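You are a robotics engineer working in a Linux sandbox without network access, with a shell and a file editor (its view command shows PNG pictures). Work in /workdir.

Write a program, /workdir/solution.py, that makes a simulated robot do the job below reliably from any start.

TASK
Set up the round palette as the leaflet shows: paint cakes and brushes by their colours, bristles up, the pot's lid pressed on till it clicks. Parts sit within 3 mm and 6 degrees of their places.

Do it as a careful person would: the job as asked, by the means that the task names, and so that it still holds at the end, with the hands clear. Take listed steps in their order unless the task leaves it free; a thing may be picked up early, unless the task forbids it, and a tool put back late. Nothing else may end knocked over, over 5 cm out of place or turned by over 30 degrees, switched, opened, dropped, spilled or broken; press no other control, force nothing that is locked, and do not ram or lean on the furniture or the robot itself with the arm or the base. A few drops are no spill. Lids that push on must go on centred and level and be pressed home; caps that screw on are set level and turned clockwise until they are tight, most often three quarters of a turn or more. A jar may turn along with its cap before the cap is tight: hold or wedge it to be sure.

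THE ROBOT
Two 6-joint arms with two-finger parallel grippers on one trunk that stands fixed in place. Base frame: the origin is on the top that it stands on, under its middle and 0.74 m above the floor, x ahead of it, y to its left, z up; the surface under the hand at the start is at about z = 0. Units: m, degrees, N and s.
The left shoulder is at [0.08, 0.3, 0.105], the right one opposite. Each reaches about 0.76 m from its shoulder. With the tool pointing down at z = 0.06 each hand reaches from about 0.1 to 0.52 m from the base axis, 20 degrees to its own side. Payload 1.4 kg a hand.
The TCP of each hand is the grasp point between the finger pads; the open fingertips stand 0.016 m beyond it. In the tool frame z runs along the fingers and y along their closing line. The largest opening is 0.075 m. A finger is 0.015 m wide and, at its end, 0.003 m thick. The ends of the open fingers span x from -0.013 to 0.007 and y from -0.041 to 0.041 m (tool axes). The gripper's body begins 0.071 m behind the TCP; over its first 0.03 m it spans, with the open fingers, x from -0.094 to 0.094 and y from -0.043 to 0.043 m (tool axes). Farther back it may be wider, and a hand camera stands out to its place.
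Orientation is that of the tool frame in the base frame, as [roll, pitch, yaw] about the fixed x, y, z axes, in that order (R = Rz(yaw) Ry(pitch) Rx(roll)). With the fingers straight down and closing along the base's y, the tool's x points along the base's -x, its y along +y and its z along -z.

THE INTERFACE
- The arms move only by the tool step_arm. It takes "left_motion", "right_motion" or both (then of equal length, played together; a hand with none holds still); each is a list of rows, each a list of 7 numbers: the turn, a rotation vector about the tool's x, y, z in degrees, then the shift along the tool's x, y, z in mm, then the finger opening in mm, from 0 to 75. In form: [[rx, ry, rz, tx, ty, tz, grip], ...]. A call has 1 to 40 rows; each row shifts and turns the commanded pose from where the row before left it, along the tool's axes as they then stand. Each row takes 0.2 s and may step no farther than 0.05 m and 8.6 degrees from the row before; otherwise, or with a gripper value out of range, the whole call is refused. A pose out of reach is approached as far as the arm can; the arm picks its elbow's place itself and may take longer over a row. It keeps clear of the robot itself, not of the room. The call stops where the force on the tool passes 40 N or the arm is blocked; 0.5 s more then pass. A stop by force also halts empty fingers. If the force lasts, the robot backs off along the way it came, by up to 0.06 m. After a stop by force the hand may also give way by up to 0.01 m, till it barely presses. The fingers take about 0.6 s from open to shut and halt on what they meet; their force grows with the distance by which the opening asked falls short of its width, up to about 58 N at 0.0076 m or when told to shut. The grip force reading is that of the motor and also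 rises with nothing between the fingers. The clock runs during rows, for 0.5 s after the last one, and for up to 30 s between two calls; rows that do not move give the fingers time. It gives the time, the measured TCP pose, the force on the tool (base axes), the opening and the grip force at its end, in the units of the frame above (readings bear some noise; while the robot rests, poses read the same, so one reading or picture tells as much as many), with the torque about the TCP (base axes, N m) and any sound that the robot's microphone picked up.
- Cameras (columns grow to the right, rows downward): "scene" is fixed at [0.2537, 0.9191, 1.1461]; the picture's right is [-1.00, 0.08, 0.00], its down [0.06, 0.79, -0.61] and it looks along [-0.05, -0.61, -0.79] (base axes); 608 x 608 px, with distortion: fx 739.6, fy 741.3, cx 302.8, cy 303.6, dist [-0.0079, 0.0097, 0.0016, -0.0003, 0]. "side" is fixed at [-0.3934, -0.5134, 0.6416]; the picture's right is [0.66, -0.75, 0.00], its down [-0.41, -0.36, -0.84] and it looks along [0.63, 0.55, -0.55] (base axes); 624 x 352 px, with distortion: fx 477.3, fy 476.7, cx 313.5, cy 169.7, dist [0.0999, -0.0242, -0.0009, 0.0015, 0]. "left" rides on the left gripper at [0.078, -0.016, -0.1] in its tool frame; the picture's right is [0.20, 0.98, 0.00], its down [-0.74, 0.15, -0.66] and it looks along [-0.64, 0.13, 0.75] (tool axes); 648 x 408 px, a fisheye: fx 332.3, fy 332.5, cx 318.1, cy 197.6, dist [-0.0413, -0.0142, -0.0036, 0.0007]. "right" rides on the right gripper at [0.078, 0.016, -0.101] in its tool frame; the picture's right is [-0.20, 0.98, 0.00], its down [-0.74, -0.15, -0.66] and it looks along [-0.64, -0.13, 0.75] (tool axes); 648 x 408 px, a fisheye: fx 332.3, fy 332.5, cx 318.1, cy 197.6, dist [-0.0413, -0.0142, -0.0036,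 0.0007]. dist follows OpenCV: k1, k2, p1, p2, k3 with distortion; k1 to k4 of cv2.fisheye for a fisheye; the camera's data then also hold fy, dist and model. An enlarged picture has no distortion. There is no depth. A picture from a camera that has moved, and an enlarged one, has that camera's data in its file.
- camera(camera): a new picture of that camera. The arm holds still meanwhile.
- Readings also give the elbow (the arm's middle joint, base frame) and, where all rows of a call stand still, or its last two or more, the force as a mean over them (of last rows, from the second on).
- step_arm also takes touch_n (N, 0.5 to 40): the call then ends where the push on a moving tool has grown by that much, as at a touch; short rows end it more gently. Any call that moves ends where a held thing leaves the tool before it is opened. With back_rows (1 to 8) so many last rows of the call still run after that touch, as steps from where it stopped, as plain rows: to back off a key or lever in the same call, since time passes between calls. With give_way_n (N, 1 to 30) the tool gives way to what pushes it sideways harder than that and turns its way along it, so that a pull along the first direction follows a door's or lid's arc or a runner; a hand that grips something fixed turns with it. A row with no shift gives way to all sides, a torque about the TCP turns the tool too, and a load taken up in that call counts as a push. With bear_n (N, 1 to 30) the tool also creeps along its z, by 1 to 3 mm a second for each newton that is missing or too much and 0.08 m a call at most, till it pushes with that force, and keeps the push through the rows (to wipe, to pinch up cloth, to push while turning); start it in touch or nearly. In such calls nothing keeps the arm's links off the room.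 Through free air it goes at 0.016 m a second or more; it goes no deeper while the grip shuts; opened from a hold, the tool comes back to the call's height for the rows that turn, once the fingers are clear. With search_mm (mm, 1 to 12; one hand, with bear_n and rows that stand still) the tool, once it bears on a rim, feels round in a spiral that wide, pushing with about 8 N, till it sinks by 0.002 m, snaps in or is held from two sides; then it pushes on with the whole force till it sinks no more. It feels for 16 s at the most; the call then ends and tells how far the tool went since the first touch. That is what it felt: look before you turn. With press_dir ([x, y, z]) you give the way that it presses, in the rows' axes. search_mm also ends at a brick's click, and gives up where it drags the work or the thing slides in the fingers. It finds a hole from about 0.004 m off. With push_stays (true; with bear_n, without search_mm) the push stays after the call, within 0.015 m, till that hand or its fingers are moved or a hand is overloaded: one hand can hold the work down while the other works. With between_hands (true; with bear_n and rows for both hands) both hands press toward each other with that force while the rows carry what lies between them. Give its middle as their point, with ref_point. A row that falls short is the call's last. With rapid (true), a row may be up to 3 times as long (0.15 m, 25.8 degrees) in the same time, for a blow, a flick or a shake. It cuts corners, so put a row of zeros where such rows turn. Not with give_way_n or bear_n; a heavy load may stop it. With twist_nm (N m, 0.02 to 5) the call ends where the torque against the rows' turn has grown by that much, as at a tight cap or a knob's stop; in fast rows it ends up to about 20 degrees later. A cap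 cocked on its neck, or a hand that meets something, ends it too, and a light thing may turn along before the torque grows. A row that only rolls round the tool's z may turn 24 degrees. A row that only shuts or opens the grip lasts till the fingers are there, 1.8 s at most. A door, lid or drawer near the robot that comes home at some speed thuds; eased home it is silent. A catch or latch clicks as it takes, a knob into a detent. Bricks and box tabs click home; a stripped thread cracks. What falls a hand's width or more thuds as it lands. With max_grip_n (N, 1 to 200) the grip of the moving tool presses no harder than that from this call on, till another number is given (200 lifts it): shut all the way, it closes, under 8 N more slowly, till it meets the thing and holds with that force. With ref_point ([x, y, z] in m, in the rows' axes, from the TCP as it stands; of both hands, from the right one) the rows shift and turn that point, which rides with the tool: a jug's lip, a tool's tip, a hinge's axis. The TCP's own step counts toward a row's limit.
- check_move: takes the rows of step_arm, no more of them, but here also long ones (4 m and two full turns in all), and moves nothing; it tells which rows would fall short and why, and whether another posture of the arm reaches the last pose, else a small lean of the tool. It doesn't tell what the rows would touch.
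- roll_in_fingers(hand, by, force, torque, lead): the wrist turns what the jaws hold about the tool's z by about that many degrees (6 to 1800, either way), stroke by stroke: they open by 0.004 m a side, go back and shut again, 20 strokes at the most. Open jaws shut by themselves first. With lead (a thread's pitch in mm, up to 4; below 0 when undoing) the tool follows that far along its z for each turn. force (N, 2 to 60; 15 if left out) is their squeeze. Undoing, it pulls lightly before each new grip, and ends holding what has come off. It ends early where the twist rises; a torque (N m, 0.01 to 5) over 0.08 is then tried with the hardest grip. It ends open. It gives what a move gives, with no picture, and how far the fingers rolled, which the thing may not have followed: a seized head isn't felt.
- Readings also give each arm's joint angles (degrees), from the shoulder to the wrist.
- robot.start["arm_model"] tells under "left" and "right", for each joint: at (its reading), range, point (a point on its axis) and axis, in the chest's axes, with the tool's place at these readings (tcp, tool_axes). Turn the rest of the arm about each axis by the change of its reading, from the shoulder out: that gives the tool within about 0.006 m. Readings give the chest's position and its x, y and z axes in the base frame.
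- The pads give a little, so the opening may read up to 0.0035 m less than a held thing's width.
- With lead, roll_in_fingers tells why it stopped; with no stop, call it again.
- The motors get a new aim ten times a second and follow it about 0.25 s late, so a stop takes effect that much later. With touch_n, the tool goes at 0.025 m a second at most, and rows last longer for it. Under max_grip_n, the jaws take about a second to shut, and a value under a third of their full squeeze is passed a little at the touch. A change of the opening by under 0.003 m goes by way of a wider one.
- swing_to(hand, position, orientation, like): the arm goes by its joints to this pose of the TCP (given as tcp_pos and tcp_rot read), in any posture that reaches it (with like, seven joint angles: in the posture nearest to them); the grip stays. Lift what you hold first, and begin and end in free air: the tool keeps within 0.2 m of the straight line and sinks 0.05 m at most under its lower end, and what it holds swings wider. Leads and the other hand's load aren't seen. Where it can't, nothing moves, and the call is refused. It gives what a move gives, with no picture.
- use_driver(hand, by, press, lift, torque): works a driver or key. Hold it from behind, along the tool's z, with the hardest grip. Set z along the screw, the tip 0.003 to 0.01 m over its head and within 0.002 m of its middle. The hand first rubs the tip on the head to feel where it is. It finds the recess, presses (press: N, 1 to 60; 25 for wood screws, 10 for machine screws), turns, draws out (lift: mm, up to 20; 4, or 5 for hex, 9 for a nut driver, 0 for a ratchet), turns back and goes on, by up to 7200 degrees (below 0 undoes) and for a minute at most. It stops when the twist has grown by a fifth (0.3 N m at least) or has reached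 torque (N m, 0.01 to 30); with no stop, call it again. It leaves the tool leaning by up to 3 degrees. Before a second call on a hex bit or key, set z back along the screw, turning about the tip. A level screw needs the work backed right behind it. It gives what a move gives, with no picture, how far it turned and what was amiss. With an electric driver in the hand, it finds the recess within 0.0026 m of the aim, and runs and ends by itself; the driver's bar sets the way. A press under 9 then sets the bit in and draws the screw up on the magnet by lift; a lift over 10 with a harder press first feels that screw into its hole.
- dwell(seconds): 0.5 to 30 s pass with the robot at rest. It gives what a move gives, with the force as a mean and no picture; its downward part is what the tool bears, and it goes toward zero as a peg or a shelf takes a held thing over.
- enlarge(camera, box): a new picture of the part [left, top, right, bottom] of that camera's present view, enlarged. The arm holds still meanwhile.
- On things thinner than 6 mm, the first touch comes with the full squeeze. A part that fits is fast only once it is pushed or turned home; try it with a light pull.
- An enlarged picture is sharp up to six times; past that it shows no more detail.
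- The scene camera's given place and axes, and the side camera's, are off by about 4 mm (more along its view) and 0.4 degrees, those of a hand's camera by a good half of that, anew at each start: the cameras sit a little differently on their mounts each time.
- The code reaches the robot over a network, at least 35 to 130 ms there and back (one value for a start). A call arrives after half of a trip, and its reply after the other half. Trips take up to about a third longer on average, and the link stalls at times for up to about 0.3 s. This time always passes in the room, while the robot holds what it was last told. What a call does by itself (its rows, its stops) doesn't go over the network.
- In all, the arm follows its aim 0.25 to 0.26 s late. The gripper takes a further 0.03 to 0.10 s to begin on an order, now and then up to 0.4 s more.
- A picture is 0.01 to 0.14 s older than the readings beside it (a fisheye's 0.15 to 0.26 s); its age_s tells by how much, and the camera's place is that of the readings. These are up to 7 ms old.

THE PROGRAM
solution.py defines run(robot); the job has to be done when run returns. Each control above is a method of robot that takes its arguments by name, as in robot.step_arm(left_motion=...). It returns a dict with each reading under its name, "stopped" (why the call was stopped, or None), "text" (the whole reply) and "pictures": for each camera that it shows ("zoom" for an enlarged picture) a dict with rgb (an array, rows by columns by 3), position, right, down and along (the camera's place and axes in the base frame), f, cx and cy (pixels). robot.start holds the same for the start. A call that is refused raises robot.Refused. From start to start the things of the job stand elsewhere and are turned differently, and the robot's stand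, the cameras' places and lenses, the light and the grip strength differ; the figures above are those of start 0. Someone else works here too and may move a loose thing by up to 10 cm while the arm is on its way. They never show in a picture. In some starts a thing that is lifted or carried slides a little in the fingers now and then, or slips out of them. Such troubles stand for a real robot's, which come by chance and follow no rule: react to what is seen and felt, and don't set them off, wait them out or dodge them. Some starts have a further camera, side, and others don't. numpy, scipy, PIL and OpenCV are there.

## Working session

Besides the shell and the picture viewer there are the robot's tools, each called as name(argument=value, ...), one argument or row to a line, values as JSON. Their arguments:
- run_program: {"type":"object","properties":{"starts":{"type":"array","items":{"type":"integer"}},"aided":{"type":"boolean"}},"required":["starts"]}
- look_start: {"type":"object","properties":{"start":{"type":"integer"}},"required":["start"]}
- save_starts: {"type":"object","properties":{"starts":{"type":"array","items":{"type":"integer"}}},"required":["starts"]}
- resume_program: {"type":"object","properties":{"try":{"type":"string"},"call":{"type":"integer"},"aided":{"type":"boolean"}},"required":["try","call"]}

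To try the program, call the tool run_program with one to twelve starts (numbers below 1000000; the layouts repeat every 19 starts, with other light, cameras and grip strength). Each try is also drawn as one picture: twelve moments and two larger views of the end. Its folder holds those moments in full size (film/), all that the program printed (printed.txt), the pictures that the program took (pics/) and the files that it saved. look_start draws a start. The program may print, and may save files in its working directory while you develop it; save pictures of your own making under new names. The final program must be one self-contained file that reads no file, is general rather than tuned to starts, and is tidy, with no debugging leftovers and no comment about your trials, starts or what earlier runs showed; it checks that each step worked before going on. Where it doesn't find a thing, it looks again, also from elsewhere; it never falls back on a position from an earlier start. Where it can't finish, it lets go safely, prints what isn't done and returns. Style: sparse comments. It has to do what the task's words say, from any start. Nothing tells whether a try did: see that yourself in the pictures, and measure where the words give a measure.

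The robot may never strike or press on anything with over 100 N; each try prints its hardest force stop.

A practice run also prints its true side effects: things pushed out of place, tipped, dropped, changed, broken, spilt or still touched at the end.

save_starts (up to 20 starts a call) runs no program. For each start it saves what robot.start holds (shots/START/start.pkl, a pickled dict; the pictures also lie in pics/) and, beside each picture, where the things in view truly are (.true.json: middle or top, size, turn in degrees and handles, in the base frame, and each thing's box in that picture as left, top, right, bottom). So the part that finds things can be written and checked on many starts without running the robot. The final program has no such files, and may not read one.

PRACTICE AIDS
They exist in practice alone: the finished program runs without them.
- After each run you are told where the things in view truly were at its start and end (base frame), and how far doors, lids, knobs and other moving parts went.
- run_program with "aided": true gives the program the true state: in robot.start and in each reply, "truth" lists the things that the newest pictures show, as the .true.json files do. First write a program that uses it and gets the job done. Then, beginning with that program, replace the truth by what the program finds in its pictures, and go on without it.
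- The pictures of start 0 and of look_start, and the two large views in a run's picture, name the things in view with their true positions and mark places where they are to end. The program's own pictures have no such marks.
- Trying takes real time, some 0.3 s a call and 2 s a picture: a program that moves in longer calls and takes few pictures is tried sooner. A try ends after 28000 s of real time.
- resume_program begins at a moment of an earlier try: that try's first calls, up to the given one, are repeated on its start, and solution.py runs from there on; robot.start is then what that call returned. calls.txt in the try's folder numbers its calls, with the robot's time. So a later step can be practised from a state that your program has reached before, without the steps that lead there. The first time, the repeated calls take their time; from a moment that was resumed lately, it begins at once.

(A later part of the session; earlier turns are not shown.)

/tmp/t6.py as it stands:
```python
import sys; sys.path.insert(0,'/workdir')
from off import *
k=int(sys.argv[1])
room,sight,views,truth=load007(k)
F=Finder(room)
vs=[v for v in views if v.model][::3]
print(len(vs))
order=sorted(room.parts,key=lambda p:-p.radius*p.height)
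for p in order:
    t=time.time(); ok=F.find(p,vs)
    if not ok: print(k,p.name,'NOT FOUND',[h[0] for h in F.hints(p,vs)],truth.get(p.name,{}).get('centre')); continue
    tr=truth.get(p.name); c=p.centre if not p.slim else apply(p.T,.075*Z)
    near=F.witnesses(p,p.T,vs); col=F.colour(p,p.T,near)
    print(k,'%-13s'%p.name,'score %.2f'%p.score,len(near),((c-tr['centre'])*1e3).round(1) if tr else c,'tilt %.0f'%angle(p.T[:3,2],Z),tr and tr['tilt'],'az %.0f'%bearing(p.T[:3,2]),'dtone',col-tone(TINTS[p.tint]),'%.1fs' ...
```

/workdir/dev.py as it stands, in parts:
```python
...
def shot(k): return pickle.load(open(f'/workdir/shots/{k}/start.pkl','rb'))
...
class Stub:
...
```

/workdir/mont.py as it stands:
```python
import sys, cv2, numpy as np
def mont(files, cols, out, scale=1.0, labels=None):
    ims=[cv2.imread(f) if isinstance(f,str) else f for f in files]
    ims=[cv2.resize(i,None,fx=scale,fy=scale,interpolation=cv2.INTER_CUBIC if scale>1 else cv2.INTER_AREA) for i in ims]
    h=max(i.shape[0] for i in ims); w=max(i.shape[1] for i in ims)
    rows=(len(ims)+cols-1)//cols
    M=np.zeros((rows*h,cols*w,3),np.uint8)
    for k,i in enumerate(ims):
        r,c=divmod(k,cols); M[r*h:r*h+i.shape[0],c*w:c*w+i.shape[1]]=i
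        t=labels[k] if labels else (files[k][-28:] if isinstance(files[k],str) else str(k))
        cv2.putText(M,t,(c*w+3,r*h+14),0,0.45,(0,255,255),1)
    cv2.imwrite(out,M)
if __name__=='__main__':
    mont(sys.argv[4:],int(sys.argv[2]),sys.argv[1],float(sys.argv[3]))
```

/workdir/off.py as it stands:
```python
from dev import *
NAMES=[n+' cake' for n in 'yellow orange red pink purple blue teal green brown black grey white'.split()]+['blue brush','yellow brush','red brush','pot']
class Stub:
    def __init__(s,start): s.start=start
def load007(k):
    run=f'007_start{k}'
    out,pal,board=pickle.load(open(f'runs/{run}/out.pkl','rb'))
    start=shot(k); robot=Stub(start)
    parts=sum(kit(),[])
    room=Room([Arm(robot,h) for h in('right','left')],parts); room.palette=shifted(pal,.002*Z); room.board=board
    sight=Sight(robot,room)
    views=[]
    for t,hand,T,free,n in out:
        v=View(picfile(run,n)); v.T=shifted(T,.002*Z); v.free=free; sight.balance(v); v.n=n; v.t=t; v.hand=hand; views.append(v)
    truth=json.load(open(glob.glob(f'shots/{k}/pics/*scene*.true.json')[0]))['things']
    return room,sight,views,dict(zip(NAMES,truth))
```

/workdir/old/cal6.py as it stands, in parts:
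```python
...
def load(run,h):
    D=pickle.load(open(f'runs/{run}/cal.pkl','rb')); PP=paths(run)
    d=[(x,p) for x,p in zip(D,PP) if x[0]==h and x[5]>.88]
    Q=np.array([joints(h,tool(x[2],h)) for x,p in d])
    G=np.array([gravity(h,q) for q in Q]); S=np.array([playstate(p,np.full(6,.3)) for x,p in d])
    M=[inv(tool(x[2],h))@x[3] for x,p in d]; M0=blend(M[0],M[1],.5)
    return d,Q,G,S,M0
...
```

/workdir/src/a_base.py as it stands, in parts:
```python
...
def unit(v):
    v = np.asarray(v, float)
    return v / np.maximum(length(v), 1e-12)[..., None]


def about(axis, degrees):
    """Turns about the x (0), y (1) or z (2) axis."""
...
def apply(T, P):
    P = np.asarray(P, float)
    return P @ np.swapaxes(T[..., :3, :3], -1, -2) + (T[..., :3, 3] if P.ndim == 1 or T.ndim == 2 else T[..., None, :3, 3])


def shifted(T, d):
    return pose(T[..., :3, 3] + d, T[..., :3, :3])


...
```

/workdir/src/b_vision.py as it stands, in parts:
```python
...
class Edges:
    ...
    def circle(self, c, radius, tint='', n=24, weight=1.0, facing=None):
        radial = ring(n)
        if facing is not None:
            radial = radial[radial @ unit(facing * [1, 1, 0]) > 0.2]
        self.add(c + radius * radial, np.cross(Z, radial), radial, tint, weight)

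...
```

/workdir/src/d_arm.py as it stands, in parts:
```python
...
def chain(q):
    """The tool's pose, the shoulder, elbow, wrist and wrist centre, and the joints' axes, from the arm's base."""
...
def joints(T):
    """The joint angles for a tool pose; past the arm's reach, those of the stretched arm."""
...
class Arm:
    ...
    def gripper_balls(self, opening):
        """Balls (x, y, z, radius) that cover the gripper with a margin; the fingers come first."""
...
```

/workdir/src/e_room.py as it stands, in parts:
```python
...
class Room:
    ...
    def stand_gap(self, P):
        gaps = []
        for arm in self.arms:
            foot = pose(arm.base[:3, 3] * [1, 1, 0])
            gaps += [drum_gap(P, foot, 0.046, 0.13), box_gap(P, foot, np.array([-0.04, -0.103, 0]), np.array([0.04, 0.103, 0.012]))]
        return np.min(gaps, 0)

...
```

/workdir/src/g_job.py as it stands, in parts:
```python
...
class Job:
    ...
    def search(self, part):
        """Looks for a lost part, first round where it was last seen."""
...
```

```bash
cd /workdir && cat dev.py devwrap.py chk.py pics.py ed.py lg.sh ex5.py t6.py t7.py; ls runs | tail -30; df -h . | tail -1
```

```text
import glob,pickle,json,sys,time,os
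import numpy as np, cv2
from mont import mont
for _f in sorted(glob.glob('/workdir/src/*.py')): exec(compile(open(_f).read(),_f,'exec'))
np.set_printoptions(precision=3,suppress=True,linewidth=170)
OY={k:o for o,ks in {0:(0,3),-.1:(4,6,7,10,12,16,17,18),-.2:(1,2,5,8,11,13,14,15),.1:(9,)}.items() for k in ks}
def shot(k): return pickle.load(open(f'/workdir/shots/{k}/start.pkl','rb'))
def bgr(v): return np.ascontiguousarray(v.rgb[...,::-1])
def overlay(v,items,sc=1,im=None,tubes=()):
    if im is None: im=cv2.resize(bgr(v),None,fx=sc,fy=sc,interpolation=cv2.INTER_CUBIC)
    for model,T in items:
        P,uv,n,t,w=expected_edges(v,model,T,tubes)
        for p in (uv+.5)*sc-.5: cv2.circle(im,(int(p[0]*8),int(p[1]*8)),6,(255,0,255),-1,cv2.LINE_AA,3)
    return im
def crop(im,c,half):
    c=np.int32(c); im=cv2.copyMakeBorder(im,half,half,half,half,cv2.BORDER_CONSTANT); c=np.clip(c,0,np.array(im.shape[1::-1])-2*half); return im[c[1]:c[1]+2*half,c[0]:c[0]+2*half]
def picfile(run,n):
    n=sum(l.split()[-1] in('camera','enlarge') for l in open(f'/workdir/runs/{run}/calls.txt').readlines()[:n])
    f=sorted((f for f in glob.glob(f'/workdir/runs/{run}/pics/*.png') if '/000_' not in f),key=lambda f:int(os.path.basename(f).split('_')[0]))[n-1]; p=json.load(open(f[:-3]+'json')); p['rgb']=cv2.imread(f)[...,::-1].copy(); return p
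def records(run):
    f=open(f'/workdir/runs/{run}/rec.pkl','rb'); L=[]
    while True:
        try: L.append(pickle.load(f))
        except EOFError: return L
class End(BaseException): pass
class Replay:
    replay=True
    class Refused(Exception): pass
    def __init__(s,run,upto=10**9):
        s.run=run; s.L=records(run); s.n=0; s.upto=upto; s.files=sorted((f for f in glob.glob(f'/workdir/runs/{run}/pics/*.png') if not os.path.basename(f).startswith('000_')),key=lambda f:int(os.path.basename(f).split('_')[0])); s.k=0
        s.start=s.L[0][2]
        for c,p in s.start['pictures'].items(): p['rgb']=cv2.imread(f'/workdir/runs/{run}/pics/000_{c}.png')[...,::-1].copy()
    def __getattr__(s,name):
        def call(**k):
            s.n+=1
            if s.n>=len(s.L) or s.n>s.upto: raise End('end of record at %d'%s.n)
            nm,kk,r=s.L[s.n]
            if nm!=name or set(kk)!=set(k): raise End('diverged at %d: %s vs %s'%(s.n,nm,name))
            if isinstance(r,str): raise s.Refused(r)
            r=dict(r); r['pictures']={c:dict(p) for c,p in r['pictures'].items()}
            for p in r['pictures'].values(): p['rgb']=cv2.imread(s.files[s.k])[...,::-1].copy(); s.k+=1
            return r
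        return call
def dbg(*a): print(*a)
class Stub:
    def __init__(s,start): s.start=start
_cache={}
def states(run):
    if run not in _cache:
        f=open(f'/workdir/runs/{run}/state.pkl','rb'); D={}
        while True:
            try: d=pickle.load(f); D[d['n']]=d
            except EOFError: break
        _cache[run]=(D,records(run))
    return _cache[run]
def restore(run,n):
    """job, view, arm as they stood when picture call n was taken"""
    D,L=states(run); d=D[n]; start=L[0][2]
    for c,p in start['pictures'].items():
        if 'rgb' not in p: p['rgb']=cv2.imread(f'/workdir/runs/{run}/pics/000_{c}.png')[...,::-1].copy()
    job=Job(Stub(start)); room=job.room; room.palette,room.board=d['palette'],d['board']; job.sight.fixes=d['fixes']; job.sight.known=d['known']
    for p,s in zip(job.parts,d['parts']): p.__dict__.update(s)
    job.by={p.name:p for p in job.parts}; own=None
    for a,s in zip(job.arms,d['arms']):
        for k in('q','lash','width','opening','reading','grasp'): setattr(a,k,s[k])
        a.rest=s.get('rest',room.TUCKED+np.eye(6)[0]*60*SIDE[a.hand])
        a.held=job.by.get(s['held']); a.cal.state=s['state']; a.cal.mount=s['mount']; a.cal.sightings=[0]*s['n']
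        if a.hand==d['kind']: own=a
    v=View(picfile(run,n)); v.T=d['T']; v.lens=d['lens']; v.n=n; job.sight.mask_robot(v,own); job.sight.balance(v); v.truth=L[n][2].get('truth')
    return job,v,own
def tile(v,p,f,label,size=260):
    P,uv,n,t,w=expected_edges(v,p.model,f.T,()); e,c=find_edges(v,uv,n,t,2); h=size//2
    mid=v.project(apply(f.T,p.middle)); half=int(max(np.ptp(uv,axis=0).max()*.8,20)); sc=h/half
    M=np.array([[sc,0,h-sc*mid[0]],[0,sc,h-sc*mid[1]]]); im=cv2.warpAffine(bgr(v),M,(size,size),flags=cv2.INTER_CUBIC)
    for q,g in zip((uv-mid)*sc+h,c/(1+(e/.9)**4)): cv2.circle(im,tuple(int(x) for x in q),1,(0,255,0) if g>.6 else (0,255,255) if g>.3 else (0,0,255),-1)
    cv2.putText(im,'%s %.2f %d'%(label,f.share,f.count),(22,14),0,.45,(255,255,255),1); return im


# ---- development wrapper ----
import pickle as _pickle, traceback as _tb, time as _time
_LOG=open('dev.log','w')
CAP=globals().get('CAP',1100)
class _Cap(BaseException): pass
def dbg(*a):
    with np.printoptions(precision=4,suppress=True,linewidth=200): print(*a,file=_LOG,flush=True)
def _lean(r):
    r=dict(r); r['pictures']={c:{k:v for k,v in p.items() if k!='rgb'} for c,p in (r.get('pictures') or {}).items()}; return r
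class _Rec:
    def __init__(s,robot):
        s._r=robot; s.start=robot.start; s.Refused=robot.Refused; s.n=0; s.t=0; s.truth=robot.start.get('truth')
        s.f=open('rec.pkl','wb') if getattr(robot,'replay',False) is not True else None
        s.g=open('state.pkl','wb') if s.f else None
        if s.f: _pickle.dump(('start',None,_lean(robot.start)),s.f)
    def __getattr__(s,name):
        def call(**k):
            s.n+=1
            if s.n>CAP: raise _Cap()
            try: r=getattr(s._r,name)(**k)
            except s.Refused as e:
                dbg('REFUSED',name,e)
                if s.f: _pickle.dump((name,k,str(e)),s.f); s.f.flush()
                raise
            if s.f: _pickle.dump((name,k,_lean(r)),s.f); s.f.flush()
            s.t=r.get('t',s.t)
            if r.get('truth'): s.truth=r['truth']
            if r.get('stopped'): dbg('STOPPED call',s.n,r['stopped'])
            if name=='step_arm' and any(w in r['text'] for w in('heard','click','thud','crack','out of reach','short')): dbg('TEXT call',s.n,[l for l in r['text'].split('\n') if not l.startswith(('left_','right_','t:','chest'))],r.get('sound'))
            return r
        return call
def _dump(sight,view,kind):
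    if not REC.g: return
    room=sight.room
    d=dict(n=REC.n,kind=kind,T=view.T,lens=getattr(view,'lens',None),palette=room.palette,board=room.board,fixes=dict(sight.fixes),known=list(sight.known),
      parts=[{k:getattr(p,k) for k in('T','last','rack','placed','sure','tumbled','clicked','tries')} for p in room.parts],
      arms=[dict(q=a.q,rest=a.rest,lash=a.lash,width=a.width,opening=a.opening,reading=a.reading,grasp=a.grasp,held=a.held and a.held.name,state=a.cal.state,mount=a.cal.mount,n=len(a.cal.sightings)) for a in room.arms])
    _pickle.dump(d,REC.g); REC.g.flush()
_snap,_over=Sight.snap,Sight.overview
def _snap2(s,arm,P=None):
    v=_snap(s,arm,P); _dump(s,v,arm.hand); return v
def _over2(s,camera,P=None):
    v=_over(s,camera,P); _dump(s,v,camera); return v
Sight.snap,Sight.overview=_snap2,_over2
_run=run
def run(robot):
    global REC
    REC=_Rec(robot); t=_time.time()
    try: _run(REC)
    except _Cap: print('CAPPED')
    except Exception: dbg(_tb.format_exc()); print(_tb.format_exc()[-600:])
    print('calls',REC.n,'t',REC.t,'real %.0f'%(_time.time()-t),'cpu %.0f'%_time.process_time())
from dev import *
for run in sorted(r for r in os.listdir('runs') if r.startswith(sys.argv[1])):
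    L=records(run); last=[r for _,_,r in L if isinstance(r,dict) and r.get('truth')]
    heard=[(n,r['heard']) for n,(_,_,r) in enumerate(L) if isinstance(r,dict) and r.get('heard')]
    stops=[(n,r['stopped'][:90]) for n,(_,_,r) in enumerate(L) if isinstance(r,dict) and r.get('stopped')]
    fmax=max(length(np.array(r[h+'_wrist_force'])) for _,_,r in L if isinstance(r,dict) and 'left_wrist_force' in r for h in('left','right'))
    s=''
    if last:
        t=[r for r in last[-30:] if len(r['truth'])>=16]
        t=(t or last)[-1]['truth']; s='n %d tilts %s'%(len(t),sorted({(x['name'].split()[-1],x['tilt']) for x in t if x['tilt']>1}))
    print(run,s,heard,stops,'Fmax %.0f'%fmax)
from dev import *
def calls(run): return [l.split()[-1] for l in open(f'/workdir/runs/{run}/calls.txt')]
def picnums(run,a,b):
    c=calls(run); return [n for n in range(a,min(b,len(c))+1) if c[n-1] in('camera','enlarge')]
if __name__=='__main__':
    run=sys.argv[1]; ims=[]; ns=[]
    for spec in sys.argv[2].split(','):
        a,b=(map(int,spec.split('-')) if '-' in spec else (int(spec),)*2)
        ns+=picnums(run,a,b)
    for n in ns:
        im=picfile(run,n)['rgb'][...,::-1].copy()
        if im.shape[:2]!=(408,648):
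            im=cv2.resize(im,(int(im.shape[1]*408/im.shape[0]),408),interpolation=cv2.INTER_AREA)[:,:648]; im=cv2.copyMakeBorder(im,0,0,0,648-im.shape[1],cv2.BORDER_CONSTANT)
        cv2.putText(im,str(n),(40,24),0,.8,(255,255,255),2); ims.append(im)
    print(ns); mont(ims,int(sys.argv[3]) if len(sys.argv)>3 else 2,'v/a.png',float(sys.argv[4]) if len(sys.argv)>4 else 1.0)
def sub(path, old, new):
    path='/workdir/src/'+path.replace('.py','')+'.py' if '/' not in path else path
    s=open(path).read(); assert s.count(old)==1,(path,old[:70],s.count(old)); open(path,'w').write(s.replace(old,new))
def block(path, start, end, new):
    """replace from start marker up to (not including) end marker; end None = EOF"""
    path='/workdir/src/'+path.replace('.py','')+'.py' if '/' not in path else path
    s=open(path).read(); assert s.count(start)==1,(path,start,s.count(start)); a=s.index(start); b=len(s) if end is None else s.index(end,a+1)
    open(path,'w').write(s[:a]+new+s[b:])
#!/bin/bash
# lg.sh RUN FROM_REGEX TO_REGEX [n]
awk "/$2/{f=1} f{print} f&&/$3/{if(c++)exit}" runs/$1/dev.log | python3 -c "
import sys,re
for i,l in enumerate(sys.stdin):
    if i>=${4:-60}: break
    l=re.sub(r'np.float64|array','',l); l=re.sub(r'(-?\d+\.\d{3,})',lambda m:('%.3f' if abs(float(m[1]))<.7 and ('found' in l or 'examine' in l) else '%.1f')%float(m[1]),l); print(re.sub(r'\[ ','[',re.sub(r' +',' ',l)).rstrip()[:190])"


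CAP = 3000
def run(robot):
    import pickle, re
    job = Job(robot); arm = job.arms[1]; rng = np.random.default_rng(int(abs(robot.start['left_tcp_pos'][0]) * 1e6))
    arm.opening = 0.044
    arm.follow([np.array([0, -5, 110, 70, 0, 0.])])
    base = arm.base; out = []
    for k in range(1500):
        yaw = rng.uniform(-110, 110)
        R = about(2, yaw) @ about(1, rng.uniform(-35, 42)) @ about(0, rng.uniform(-35, 35)) @ about(2, rng.uniform(-108, 108)) @ DOWN
        z = rng.uniform(0.01, 0.09); op = rng.uniform(0.02, 0.075)
        Ts = pose(np.outer(np.arange(0.26, 0.05, -0.005), heading(yaw)) + (z - 0.105) * Z, R)
        q = joints(Ts); ok = leeway(q) > 0
        balls, _ = arm.gripper_balls(op)
        gap = job.room.own_gap(apply(base @ Ts, balls[:, :3]), balls)
        idx = np.flatnonzero(ok & (gap < 0.05) & (gap > -0.02))
        if len(idx) < 6 or gap[idx[0]] < 0.035 or gap[idx[-1]] > 0.02 or np.ptp(idx) >= len(idx): continue
        q0 = q[idx[0]]; qa = np.r_[q0[0], arm.q[1:4], q0[4:]]
        way = np.concatenate([np.linspace(arm.q, qa, 7), np.linspace(qa, q0, 5)[1:], q[idx[1:29]]])
        T = chain(way)[0]; D = inv(T[:-1]) @ T[1:]
        rows = np.c_[np.degrees(rotvec(D[:, :3, :3])), D[:, :3, 3] * 1000, np.full(len(D), op * 1000)].tolist()
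        try: r = robot.check_move(left_motion=rows)
        except robot.Refused as e: continue
        out.append((way[1:], op, r['text']))
        if len(out) < 3: print(r['text'][:500], list(r))
        if len(out) >= 300: break
    pickle.dump(out, open('cm.pkl', 'wb')); print(len(out))
from dev import *
import re
for run in sorted(r for r in os.listdir('runs') if r.startswith('012')):
    L=records(run); D,_=states(run)
    for n,(nm,k,r) in enumerate(L):
        if isinstance(r,dict) and nm=='step_arm' and 'out of reach' in r['text']:
            h='left' if 'left_motion' in k else 'right'
            m=max(x for x in D if x<n); job,v,_=restore(run,m); room=job.room; arm=[a for a in job.arms if a.hand==h][0]; arm.read(r); arm.opening=k[h+'_motion'][-1][6]/1000
            balls,f=arm.gripper_balls(arm.opening); P=apply(arm.tool,balls[:,:3]); g=room.stand_gap(P)-balls[:,3]; i=g.argmin()
            links,sizes=arm.link_balls(arm.q); G=length(P[:,None]-links[None,:7])-balls[:,3:]-sizes[:7]; a,b=np.unravel_index(G.argmin(),G.shape)
            t=re.search(r'\((row.*?)\)',r['text']).group(1)
            print(run[-2:],n,h[0],arm.q.round(),'stand %.0f'%(g[i]*1e3),(balls[i]*1e3).round(),'at',((P[i]-arm.base[:3,3]*[1,1,0])*1e3).round(),'link %.0f'%(G.min()*1e3),b,(balls[a,:3]*1e3).round(),'body' in t,t[-28:-14])
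from dev import *
rows=[]
for run in sorted(r for r in os.listdir('runs') if r.startswith('012')):
    L=records(run); D,_=states(run)
    for n,(nm,k,r) in enumerate(L):
        if nm=='step_arm' and 'max_grip_n' in k:
            h='left' if 'left_motion' in k else 'right'
            m=max(x for x in D if x<n); d=D[m]
            if n<400: continue
            job,v,_=restore(run,m); arm=[a for a in job.arms if a.hand==h][0]; arm.read(r)
            p=min((p for p in job.parts if p.T is not None),key=lambda p:length(p.centre-arm.tool[:3,3]))
            if not p.slim: continue
            tr=[t for t in v.truth if 'brush' in t['name'] and length(np.array(t['centre'])-apply(p.T,.075*Z))<.01]
            E=np.concatenate([np.linspace(a,b,60) for a,b in(([.004,0,.0158],[-.007,0,.0158]),([-.007,0,.0158],[-.028,0,-.007]),([-.028,0,-.007],[-.046,0,-.034]),([.004,0,.0158],[.006,0,-.007]))])
            out=[]
            for side in(-1,1):
                B=apply(inv(p.T)@arm.tool,E+side*.012*Y); 
                for z in(.030,.099):
                    s=np.abs(B[:,2]-z)<.004; out.append(B[s,0].min() if s.any() else .099)
            rows.append((L[n+1][2][h+'_gripper_width'],run[-2:],n,p.name[:3],np.array(out)*1e3,(apply(inv(p.T)@arm.tool,[-.0015,0,.0158])*1e3).round(),angle(arm.tool[:3,2],p.T[:3,2]).round(),np.degrees(np.arcsin(arm.tool[2,1])).round()))
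for r in sorted(rows,key=lambda r:r[4].min())[:26]: print(*r)
006_start3
006_start4
007_start4
007_start9
008_start15
008_start18
009_start0
009_start15
009_start18
009_start9
010_start0
010_start4
011_start0
011_start4
011_start5
011_start9
012_start19
012_start20
012_start21
012_start22
012_start23
012_start24
012_start25
012_start26
012_start27
012_start28
012_start29
012_start30
013_start3
013_start9
/dev/vda        252G  4.0G   78G   5% /
```

```bash
cd /workdir && cat > t8.py <<'EOF'
from dev import *
import re
for run in ('013_start3','013_start9'):
    D=pickle.load(open(f'runs/{run}/cm.pkl','rb'))
    for way,op,t in D[:6]: print(len(way),round(op,3),t[:700].replace('\n',' | '));print()
    import collections
    print(collections.Counter(re.sub(r'[\d.]+','#',t)[:200] for _,_,t in D).most_common(8))
EOF
python3 t8.py | cut -c1-900; python3 t6.py
```

```text
33 0.036 left hand would fall short: row 22, 23, 24, 25, 26, 27, 28, 29, 30, 31, 32, 33 (row 22: the arm would meet the robot's body; short by 0.005 m and 0.0 degrees; no clear posture reaches the last pose from here)

26 0.072 left hand would fall short: row 22, 23, 24, 25, 26 (row 22: the arm would meet the robot's body; short by 0.004 m and 0.0 degrees; no clear posture reaches the last pose from here; it does with the tool turned by [0.0, 15.0, -2.0] degrees about the base axes)

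36 0.072 left hand would fall short: row 25, 26, 27, 28, 29, 30, 31, 32, 33, 34, 35, 36 (row 25: the arm would meet the robot's body; short by 0.005 m and 0.0 degrees; no clear posture reaches the last pose from here)

37 0.065 left hand would fall short: row 23, 24, 25, 26, 27, 28, 29, 30, 31, 32, 33, 34, 35, 36, 37 (row 23: the arm would meet the robot's body; short by 0.004 m and 0.0 degrees; no clear posture reaches the last pose from here)

27 0.028 left hand would fall short: row 23, 24, 25, 26, 27 (row 23: the arm would meet the robot's body; short by 0.006 m and 0.0 degrees; no clear posture reaches the last pose from here; it does with the tool turned by [-4.0, -13.0, -6.0] degrees about the base axes)

21 0.025 left hand would fall short: row 18, 19, 20, 21 (row 18: the arm would meet the robot's body; short by 0.008 m and 0.0 degrees; no clear posture reaches the last pose from here)

[("left hand would fall short: row #, #, #, #, #, #, #, # (row #: the arm would meet the robot's body; short by # m and # degrees; no clear posture reaches the last pose from here)", 22), ("left hand would fall short: row #, #, #, #, #, #, #, #, #, #, #, # (row #: the arm would meet the robot's body; short by # m and # degrees; no clear posture reaches the last pose from here)", 21), ("left hand would fall short: row #, #, #, #, #, #, # (row #: the arm would meet the robot's body; short by # m and # degrees; no clear posture reaches the last pose from here)", 18), ("left hand would fall short: row #, #, #, #, #, #, #, #, #, #, # (row #: the arm would meet the robot's body; short by # m and # degrees; no clear posture reaches the last pose from here)", 17), ("left hand would fall short: row #, #, #, #, # (row #: the arm would meet the robot's body; short by # m and # degrees; no clear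 pos
26 0.062 left hand would fall short: row 20, 21, 22, 23, 24, 25, 26 (row 20: the arm would meet the robot's body; short by 0.005 m and 0.0 degrees; no clear posture reaches the last pose from here)

25 0.041 left hand would fall short: row 20, 21, 22, 23, 24, 25 (row 20: the arm would meet the robot's body; short by 0.004 m and 0.0 degrees; no clear posture reaches the last pose from here; it does with the tool turned by [-26.0, 12.0, 9.0] degrees about the base axes)

27 0.058 left hand would fall short: row 19, 20, 21, 22, 23, 24, 25, 26, 27 (row 19: the arm would meet the robot's body; short by 0.004 m and 0.0 degrees; no clear posture reaches the last pose from here)

37 0.044 left hand would fall short: row 22, 23, 24, 25, 26, 27, 28, 29, 30, 31, 32, 33, 34, 35, 36, 37 (row 22: the arm would meet the robot's body; short by 0.004 m and 0.0 degrees; no clear posture reaches the last pose from here)

26 0.031 left hand would fall short: row 21, 22, 23, 24, 25, 26 (row 21: the arm would meet the robot's body; short by 0.006 m and 0.0 degrees; no clear posture reaches the last pose from here; it does with the tool turned by [-19.0, 15.0, -18.0] degrees about the base axes)

26 0.022 left hand would fall short: row 19, 20, 21, 22, 23, 24, 25, 26 (row 19: the arm would meet the robot's body; short by 0.007 m and 0.0 degrees; no clear posture reaches the last pose from here)

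[("left hand would fall short: row #, #, #, #, #, # (row #: the arm would meet the robot's body; short by # m and # degrees; no clear posture reaches the last pose from here; it does with the tool turned", 18), ("left hand would fall short: row #, #, #, #, #, #, #, #, #, #, #, #, #, #, #, # (row #: the arm would meet the robot's body; short by # m and # degrees; no clear posture reaches the last pose from here", 18), ("left hand would fall short: row #, #, #, #, # (row #: the arm would meet the robot's body; short by # m and # degrees; no clear posture reaches the last pose from here; it does with the tool turned by", 18), ("left hand would fall short: row #, #, #, #, #, #, #, #, # (row #: the arm would meet the robot's body; short by # m and # degrees; no clear posture reaches the last pose from here)", 17), ("left hand would fall short: row #, #, #, #, #, # (row #: the arm would meet t
19 89 l [ 99. -26. 150.  59.  29. -86.] stand 24 [-80.  33. -86.  22.] at [-1. 92. 91.] link 65 0 [-31.  33. -86.] True t by 0.005 m a
19 91 l [ 99. -26. 150.  59.  29. -86.] stand 24 [-80.  33. -86.  22.] at [-1. 92. 91.] link 65 0 [-31.  33. -86.] True t by 0.003 m a
19 338 l [ 27. -34. 137.  77.   2.  52.] stand 15 [  8. -45. -50.   4.] at [ 56.  32. 136.] link 32 0 [ -6. -33. -86.] True t by 0.004 m a
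19 340 l [ 27. -34. 137.  77.   2.  53.] stand 15 [  8. -45. -50.   4.] at [ 56.  32. 134.] link 32 0 [ -6. -33. -86.] True t by 0.008 m a
19 342 l [ 27. -34. 137.  77.   2.  53.] stand 15 [  8. -45. -50.   4.] at [ 56.  32. 134.] link 32 0 [ -6. -33. -86.] True t by 0.003 m a
19 348 l [ 59. -28. 146.  62.   2. -35.] stand 19 [  8.  45. -50.   4.] at [40. 56. 83.] link 34 0 [  86.  -18. -110.] True t by 0.004 m a
19 354 l [ 60. -29. 146.  62.   2. -35.] stand 19 [  8.  45. -50.   4.] at [39. 56. 85.] link 33 0 [  86.  -18. -110.] True t by 0.003 m a
19 356 l [  7. -23. 138.  79. -11.  41.] stand 18 [  8. -45. -50.   4.] at [ 62.  26. 133.] link 26 0 [ -6. -33. -86.] True t by 0.015 m a
19 358 l [  7. -23. 138.  79. -11.  41.] stand 18 [  8. -45. -50.   4.] at [ 62.  26. 133.] link 26 0 [ -6. -33. -86.] True t by 0.004 m a
19 360 l [  7. -23. 138.  79. -11.  41.] stand 18 [  8. -45. -50.   4.] at [ 62.  26. 133.] link 26 0 [ -6. -33. -86.] True t by 0.004 m a
23 350 l [ -9. -34. 139.  74.   1. -29.] stand 9 [  8.  45. -50.   4.] at [ 59.   3. 125.] link 26 0 [  86.  -18. -110.] True t by 0.012 m a
23 352 l [ -9. -34. 140.  73.   1. -29.] stand 9 [  8.  45. -50.   4.] at [ 59.   3. 122.] link 25 0 [  86.  -18. -110.] True t by 0.008 m a
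24 140 r [-76. -35. 153.  50. -32. -67.] stand 30 [  86.   17. -110.   24.] at [-46. -99.  66.] link 74 0 [ -44.    0. -166.] True t by 0.003 m a
24 145 r [-94. -32. 152.  60. -22.  91.] stand 20 [-80. -33. -86.  22.] at [-15. -86.  96.] link 59 0 [-55. -33. -86.] True t by 0.005 m a
24 147 r [-94. -32. 152.  60. -22.  91.] stand 20 [-80. -33. -86.  22.] at [-15. -86.  96.] link 59 0 [-55. -33. -86.] True t by 0.003 m a
25 295 l [-11. -25. 134.  81.   5. -28.] stand 16 [  7.  39. -36.   3.] at [ 65.  -8. 128.] link 23 0 [  8.  45. -50.] True t by 0.012 m a
25 297 l [-11. -25. 135.  79.   5. -29.] stand 16 [  8.  45. -50.   4.] at [ 66.  -2. 135.] link 26 0 [  8.  45. -50.] True t by 0.003 m a
25 299 l [-11. -25. 135.  79.   5. -29.] stand 16 [  8.  45. -50.   4.] at [ 66.  -3. 135.] link 26 0 [  8.  45. -50.] True t by 0.003 m a
25 300 l [ -9. -21. 135.  80.   7. -28.] stand 16 [  7.  39. -36.   3.] at [ 65.  -9. 121.] link 24 0 [  8.  45. -50.] True t by 0.011 m a
25 302 l [ -9. -21. 135.  80.   7. -28.] stand 16 [  7.  39. -36.   3.] at [ 65.  -9. 121.] link 24 0 [  8.  45. -50.] True t by 0.004 m a
25 304 l [ -9. -21. 136.  79.   7. -27.] stand 16 [  7.  39. -36.   3.] at [ 65.  -9. 118.] link 25 0 [  8.  45. -50.] True t by 0.003 m a
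27 96 r [-37. -23. 136.  78.  -5.  32.] stand 13 [  8. -45. -50.   4.] at [ 45. -43. 133.] link 34 0 [ -6. -33. -86.] True t by 0.004 m a
27 98 r [-37. -23. 136.  78.  -5.  32.] stand 12 [  8. -45. -50.   4.] at [ 44. -43. 132.] link 33 0 [ -6. -33. -86.] True t by 0.008 m a
27 105 r [-33. -33. 135.  78.  -1.  39.] stand 12 [  7. -39. -36.   3.] at [ 49. -36. 129.] link 35 0 [  8. -45. -50.] True t by 0.006 m a
27 107 r [-33. -33. 135.  78.  -1.  39.] stand 12 [  7. -39. -36.   3.] at [ 49. -36. 129.] link 35 0 [  8. -45. -50.] True t by 0.004 m a
27 114 r [ 27. -15. 137.  79.  13. -30.] stand 6 [  8.  45. -50.   4.] at [ 55.  12. 128.] link 16 1 [  87.   18. -110.] True t by 0.012 m a
27 117 r [ 27. -15. 137.  79.  13. -30.] stand 6 [  8.  45. -50.   4.] at [ 55.  12. 128.] link 16 1 [  87.   18. -110.] True t by 0.004 m a
27 119 r [ 27. -15. 137.  79.  13. -30.] stand 6 [  8.  45. -50.   4.] at [ 55.  12. 128.] link 16 1 [  87.   18. -110.] True t by 0.004 m a
27 120 r [-40. -18. 135.  79.  -8.  29.] stand 16 [  8. -45. -50.   4.] at [ 46. -47. 133.] link 34 0 [  8. -45. -50.] True t by 0.006 m a
27 122 r [-40. -18. 136.  78.  -8.  29.] stand 16 [  8. -45. -50.   4.] at [ 47. -47. 128.] link 35 0 [ -6. -33. -86.] True t by 0.006 m a
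27 124 r [-40. -17. 136.  78.  -8.  29.] stand 16 [  8. -45. -50.   4.] at [ 46. -48. 127.] link 35 0 [ -6. -33. -86.] True t by 0.004 m a
29 340 l [-10. -25. 142.  68.   4. -31.] stand 14 [  8.  51. -50.   4.] at [ 64.  -3. 100.] link 33 0 [  85.  -19. -110.] True t by 0.004 m a
29 343 l [ -9. -24. 142.  68.   4. -30.] stand 14 [  8.  51. -50.   4.] at [64. -2. 99.] link 31 0 [  85.  -19. -110.] True t by 0.005 m a
29 344 l [ -9. -24. 142.  68.   4. -30.] stand 14 [  8.  51. -50.   4.] at [64. -2. 99.] link 31 0 [  85.  -19. -110.] True t by 0.008 m a
29 346 l [ -9. -24. 142.  68.   4. -30.] stand 14 [  8.  51. -50.   4.] at [64. -2. 99.] link 31 0 [  85.  -19. -110.] True t by 0.008 m a
29 350 l [ -9. -24. 142.  68.   4. -30.] stand 14 [  8.  51. -50.   4.] at [64. -2. 99.] link 31 0 [  85.  -19. -110.] True t by 0.006 m a
29 352 l [ -9. -24. 142.  68.   4. -30.] stand 14 [  8.  51. -50.   4.] at [64. -2. 99.] link 31 0 [  85.  -19. -110.] True t by 0.005 m a
29 354 l [ -9. -24. 143.  68.   4. -30.] stand 15 [  8.  51. -50.   4.] at [65. -2. 98.] link 31 0 [  85.  -19. -110.] True t by 0.004 m a
29 355 l [ -9. -24. 142.  68.   4. -30.] stand 15 [  8.  51. -50.   4.] at [65. -3. 98.] link 32 0 [  85.  -19. -110.] True t by 0.004 m a
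29 356 l [ -9. -24. 142.  69.   4. -30.] stand 15 [  8.  51. -50.   4.] at [ 64.  -3. 102.] link 32 0 [  85.  -19. -110.] True t by 0.004 m a
29 358 l [ -9. -24. 142.  69.   4. -30.] stand 15 [  8.  51. -50.   4.] at [ 65.  -3. 102.] link 32 0 [  85.  -19. -110.] True t by 0.004 m a
29 360 l [ -9. -24. 142.  69.   4. -30.] stand 15 [  8.  51. -50.   4.] at [ 65.  -3. 102.] link 32 0 [  85.  -19. -110.] True t by 0.003 m a
30 72 l [ -2. -30. 141.  66.   2. -43.] stand 24 [  8.  45. -50.   4.] at [ 74.   3. 107.] link 39 0 [ -6.  33. -86.] True t by 0.004 m a
```

```bash
cd /workdir && cat > t8.py <<'EOF'
from dev import *
import re
S=[]
for run in ('013_start3','013_start9'):
    D=pickle.load(open(f'runs/{run}/cm.pkl','rb'))
    for way,op,t in D:
        m=re.search(r"\(row (\d+): ([^;]*); short by ([\d.]+) m and ([\d.]+)",t)
        if not m: S.append((chain(way[-1])[0],way[-1],op,0,run)); continue
        r=int(m[1])-1
        if 'body' not in m[2] or r<11: print('skip',r,m[2]); continue
        T=chain(way[r])[0]; d=unit(chain(way[r-1])[0][:3,3]-T[:3,3]); T=shifted(T,d*float(m[3]))
        S.append((T,joints(T),op,1,run))
pickle.dump(S,open('bound.pkl','wb'))
print(len(S),sum(s[3] for s in S))
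job=Job(Stub(shot(0))); arm=job.arms[1]
import collections; C=collections.defaultdict(list)
for T,q,op,hit,run in S:
    if not hit: continue
    balls,_=arm.gripper_balls(op); P=apply(arm.base@T,balls[:,:3]); g=job.room.stand_gap(P)-balls[:,3]; i=g.argmin()
    b=(balls[i,:3]*1e3).round(); 
    if b[2]>-80: b[1]=np.sign(b[1])*(abs(b[1])-op*500).round()
    C[tuple(b)].append(g[i]*1e3)
for k,v in sorted(C.items(),key=lambda kv:-len(kv[1])): print([int(x) for x in k],len(v),np.percentile(v,[0,25,50,75,100]).round())
EOF
python3 t8.py | cut -c1-200
```

```text
skip 5 the arm would meet the robot's body
skip 8 the arm would meet the robot's body
skip 7 the arm would meet the robot's body
skip 5 the arm would meet the robot's body
skip 6 the arm would meet the robot's body
skip 5 the arm would meet the robot's body
skip 5 the arm would meet the robot's body
skip 4 the arm would meet the robot's body
skip 5 the arm would meet the robot's body
skip 6 the arm would meet the robot's body
skip 5 the arm would meet the robot's body
skip 8 the arm would meet the robot's body
skip 5 the arm would meet the robot's body
skip 5 the arm would meet the robot's body
skip 5 the arm would meet the robot's body
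skip 5 the arm would meet the robot's body
skip 5 the arm would meet the robot's body
skip 5 the arm would meet the robot's body
skip 5 the arm would meet the robot's body
skip 5 the arm would meet the robot's body
skip 7 the arm would meet the robot's body
skip 5 the arm would meet the robot's body
skip 5 the arm would meet the robot's body
skip 6 the arm would meet the robot's body
skip 4 the arm would meet the robot's body
skip 9 the arm would meet the robot's body
skip 5 the arm would meet the robot's body
skip 5 the arm would meet the robot's body
skip 5 the arm would meet the robot's body
skip 5 the arm would meet the robot's body
skip 5 the arm would meet the robot's body
skip 5 the arm would meet the robot's body
skip 5 the arm would meet the robot's body
skip 5 the arm would meet the robot's body
skip 5 the arm would meet the robot's body
skip 5 the arm would meet the robot's body
skip 4 the arm would meet the robot's body
skip 6 the arm would meet the robot's body
skip 5 the arm would meet the robot's body
skip 5 the arm would meet the robot's body
skip 5 the arm would meet the robot's body
skip 10 the arm would meet the robot's body
skip 5 the arm would meet the robot's body
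skip 5 the arm would meet the robot's body
skip 5 the arm would meet the robot's body
skip 5 the arm would meet the robot's body
skip 4 the arm would meet the robot's body
skip 5 the arm would meet the robot's body
skip 4 the arm would meet the robot's body
skip 5 the arm would meet the robot's body
skip 5 the arm would meet the robot's body
skip 5 the arm would meet the robot's body
skip 5 the arm would meet the robot's body
547 526
[86, -18, -109] 151 [-9.  3.  8. 17. 35.]
[-6, 33, -86] 54 [-0.  8. 12. 17. 38.]
[4, 2, 16] 41 [-4.  4.  9. 19. 38.]
[8, 23, -50] 40 [-2.  5. 10. 19. 40.]
[4, 0, 16] 27 [-6. 12. 21. 28. 46.]
[4, -2, 16] 24 [-7.  3. 12. 18. 36.]
[-6, -33, -86] 23 [-1.  8. 11. 21. 28.]
[-7, 0, 16] 23 [-3. 13. 24. 32. 41.]
[-7, 2, 16] 18 [-13.   9.  21.  34.  47.]
[8, -23, -50] 18 [-4.  5. 13. 16. 25.]
[-31, 33, -86] 8 [ 8. 11. 12. 15. 18.]
[-31, -33, -86] 8 [ 5.  7.  9. 13. 25.]
[6, 5, 3] 7 [-6.  9. 12. 17. 27.]
[-7, -2, 16] 6 [ 5. 10. 21. 21. 46.]
[6, 0, 3] 5 [ 0.  2.  4. 15. 46.]
[-12, -23, -52] 4 [-0.  3.  8. 20. 42.]
[6, -5, 3] 4 [12. 12. 15. 24. 43.]
[-12, 23, -52] 4 [ 8.  8. 11. 15. 18.]
[5, 0, 9] 4 [-2.  1.  6. 11. 13.]
[-1, -2, 16] 3 [-6. -0.  5.  8. 12.]
[-28, -6, -7] 3 [ 9. 13. 17. 20. 24.]
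[-18, -4, 4] 3 [-1. 13. 27. 29. 31.]
[-1, 0, 16] 3 [-6.  1.  8. 16. 23.]
[-23, 5, -1] 3 [ 7. 13. 18. 21. 24.]
[-53, -23, -56] 2 [11. 12. 13. 13. 14.]
[5, -3, 9] 2 [ 5.  8. 10. 12. 15.]
[-55, -33, -86] 2 [ 8.  9.  9. 10. 10.]
[-62, 21, -43] 2 [19. 21. 23. 25. 27.]
[6, 4, 3] 2 [12. 16. 21. 26. 31.]
[-55, 33, -86] 2 [ 8.  9.  9. 10. 11.]
[7, 12, -21] 2 [ 7. 14. 21. 27. 34.]
[7, -12, -21] 2 [10. 13. 16. 19. 22.]
[7, 18, -36] 2 [11. 13. 15. 17. 19.]
[5, 3, 9] 2 [-5. -3. -1.  0.  2.]
[-33, 23, -54] 2 [13. 13. 13. 13. 13.]
[-12, -3, 10] 2 [ 8. 12. 16. 20. 24.]
[-20, 13, -20] 1 [7. 7. 7. 7. 7.]
[7, -18, -36] 1 [34. 34. 34. 34. 34.]
[-23, -6, -1] 1 [19. 19. 19. 19. 19.]
[-1, 2, 16] 1 [-3. -3. -3. -3. -3.]
[-78, 22, -51] 1 [17. 17. 17. 17. 17.]
[7, -17, -36] 1 [39. 39. 39. 39. 39.]
[-37, -13, -20] 1 [29. 29. 29. 29. 29.]
[-12, 3, 10] 1 [5. 5. 5. 5. 5.]
[5, 4, 9] 1 [18. 18. 18. 18. 18.]
[-33, -23, -54] 1 [11. 11. 11. 11. 11.]
[-44, 0, -166] 1 [9. 9. 9. 9. 9.]
[-18, -5, 4] 1 [26. 26. 26. 26. 26.]
[-37, 13, -20] 1 [30. 30. 30. 30. 30.]
[-23, 6, -1] 1 [13. 13. 13. 13. 13.]
[-46, 20, -34] 1 [28. 28. 28. 28. 28.]
[-44, 0, -140] 1 [5. 5. 5. 5. 5.]
[-78, -22, -51] 1 [12. 12. 12. 12. 12.]
[7, 0, -21] 1 [6. 6. 6. 6. 6.]
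```

```bash
cd /workdir && cat > t9.py <<'EOF'
from dev import *
S=pickle.load(open('bound.pkl','rb'))
job=Job(Stub(shot(0))); arm=job.arms[1]
ims=[]
for rot in (0,1):
  for z0,z1 in ((0,.03),(.03,.06),(.06,.09),(.09,.12),(.12,.15),(.15,.2)):
    im=np.zeros((300,300,3),np.uint8)
    for T,q,op,hit,run in S:
        balls,f=arm.gripper_balls(op); P=apply(T,balls[:,:3])+.105*Z
        if rot: P=P@about(2,q[0])
        for p,b in zip(P,balls):
            if z0<p[2]<z1:
                col=(0,255,0) if b[0]>.02 else (255,128,0) if b[2]<-.08 else (0,0,255) if b[2]<-.02 else (255,255,255)
                cv2.circle(im,(int(150-p[1]*1000),int(150-p[0]*1000)),max(1,int(b[3]*1000)),col,1)
    cv2.circle(im,(150,150),46,(0,255,255),1); cv2.putText(im,'%d %.2f'%(rot,z0),(5,290),0,.5,(255,255,255)); ims.append(im)
mont(ims,6,'v/a.png',1.0)
EOF
python3 t9.py
```

```text
(no output)
```

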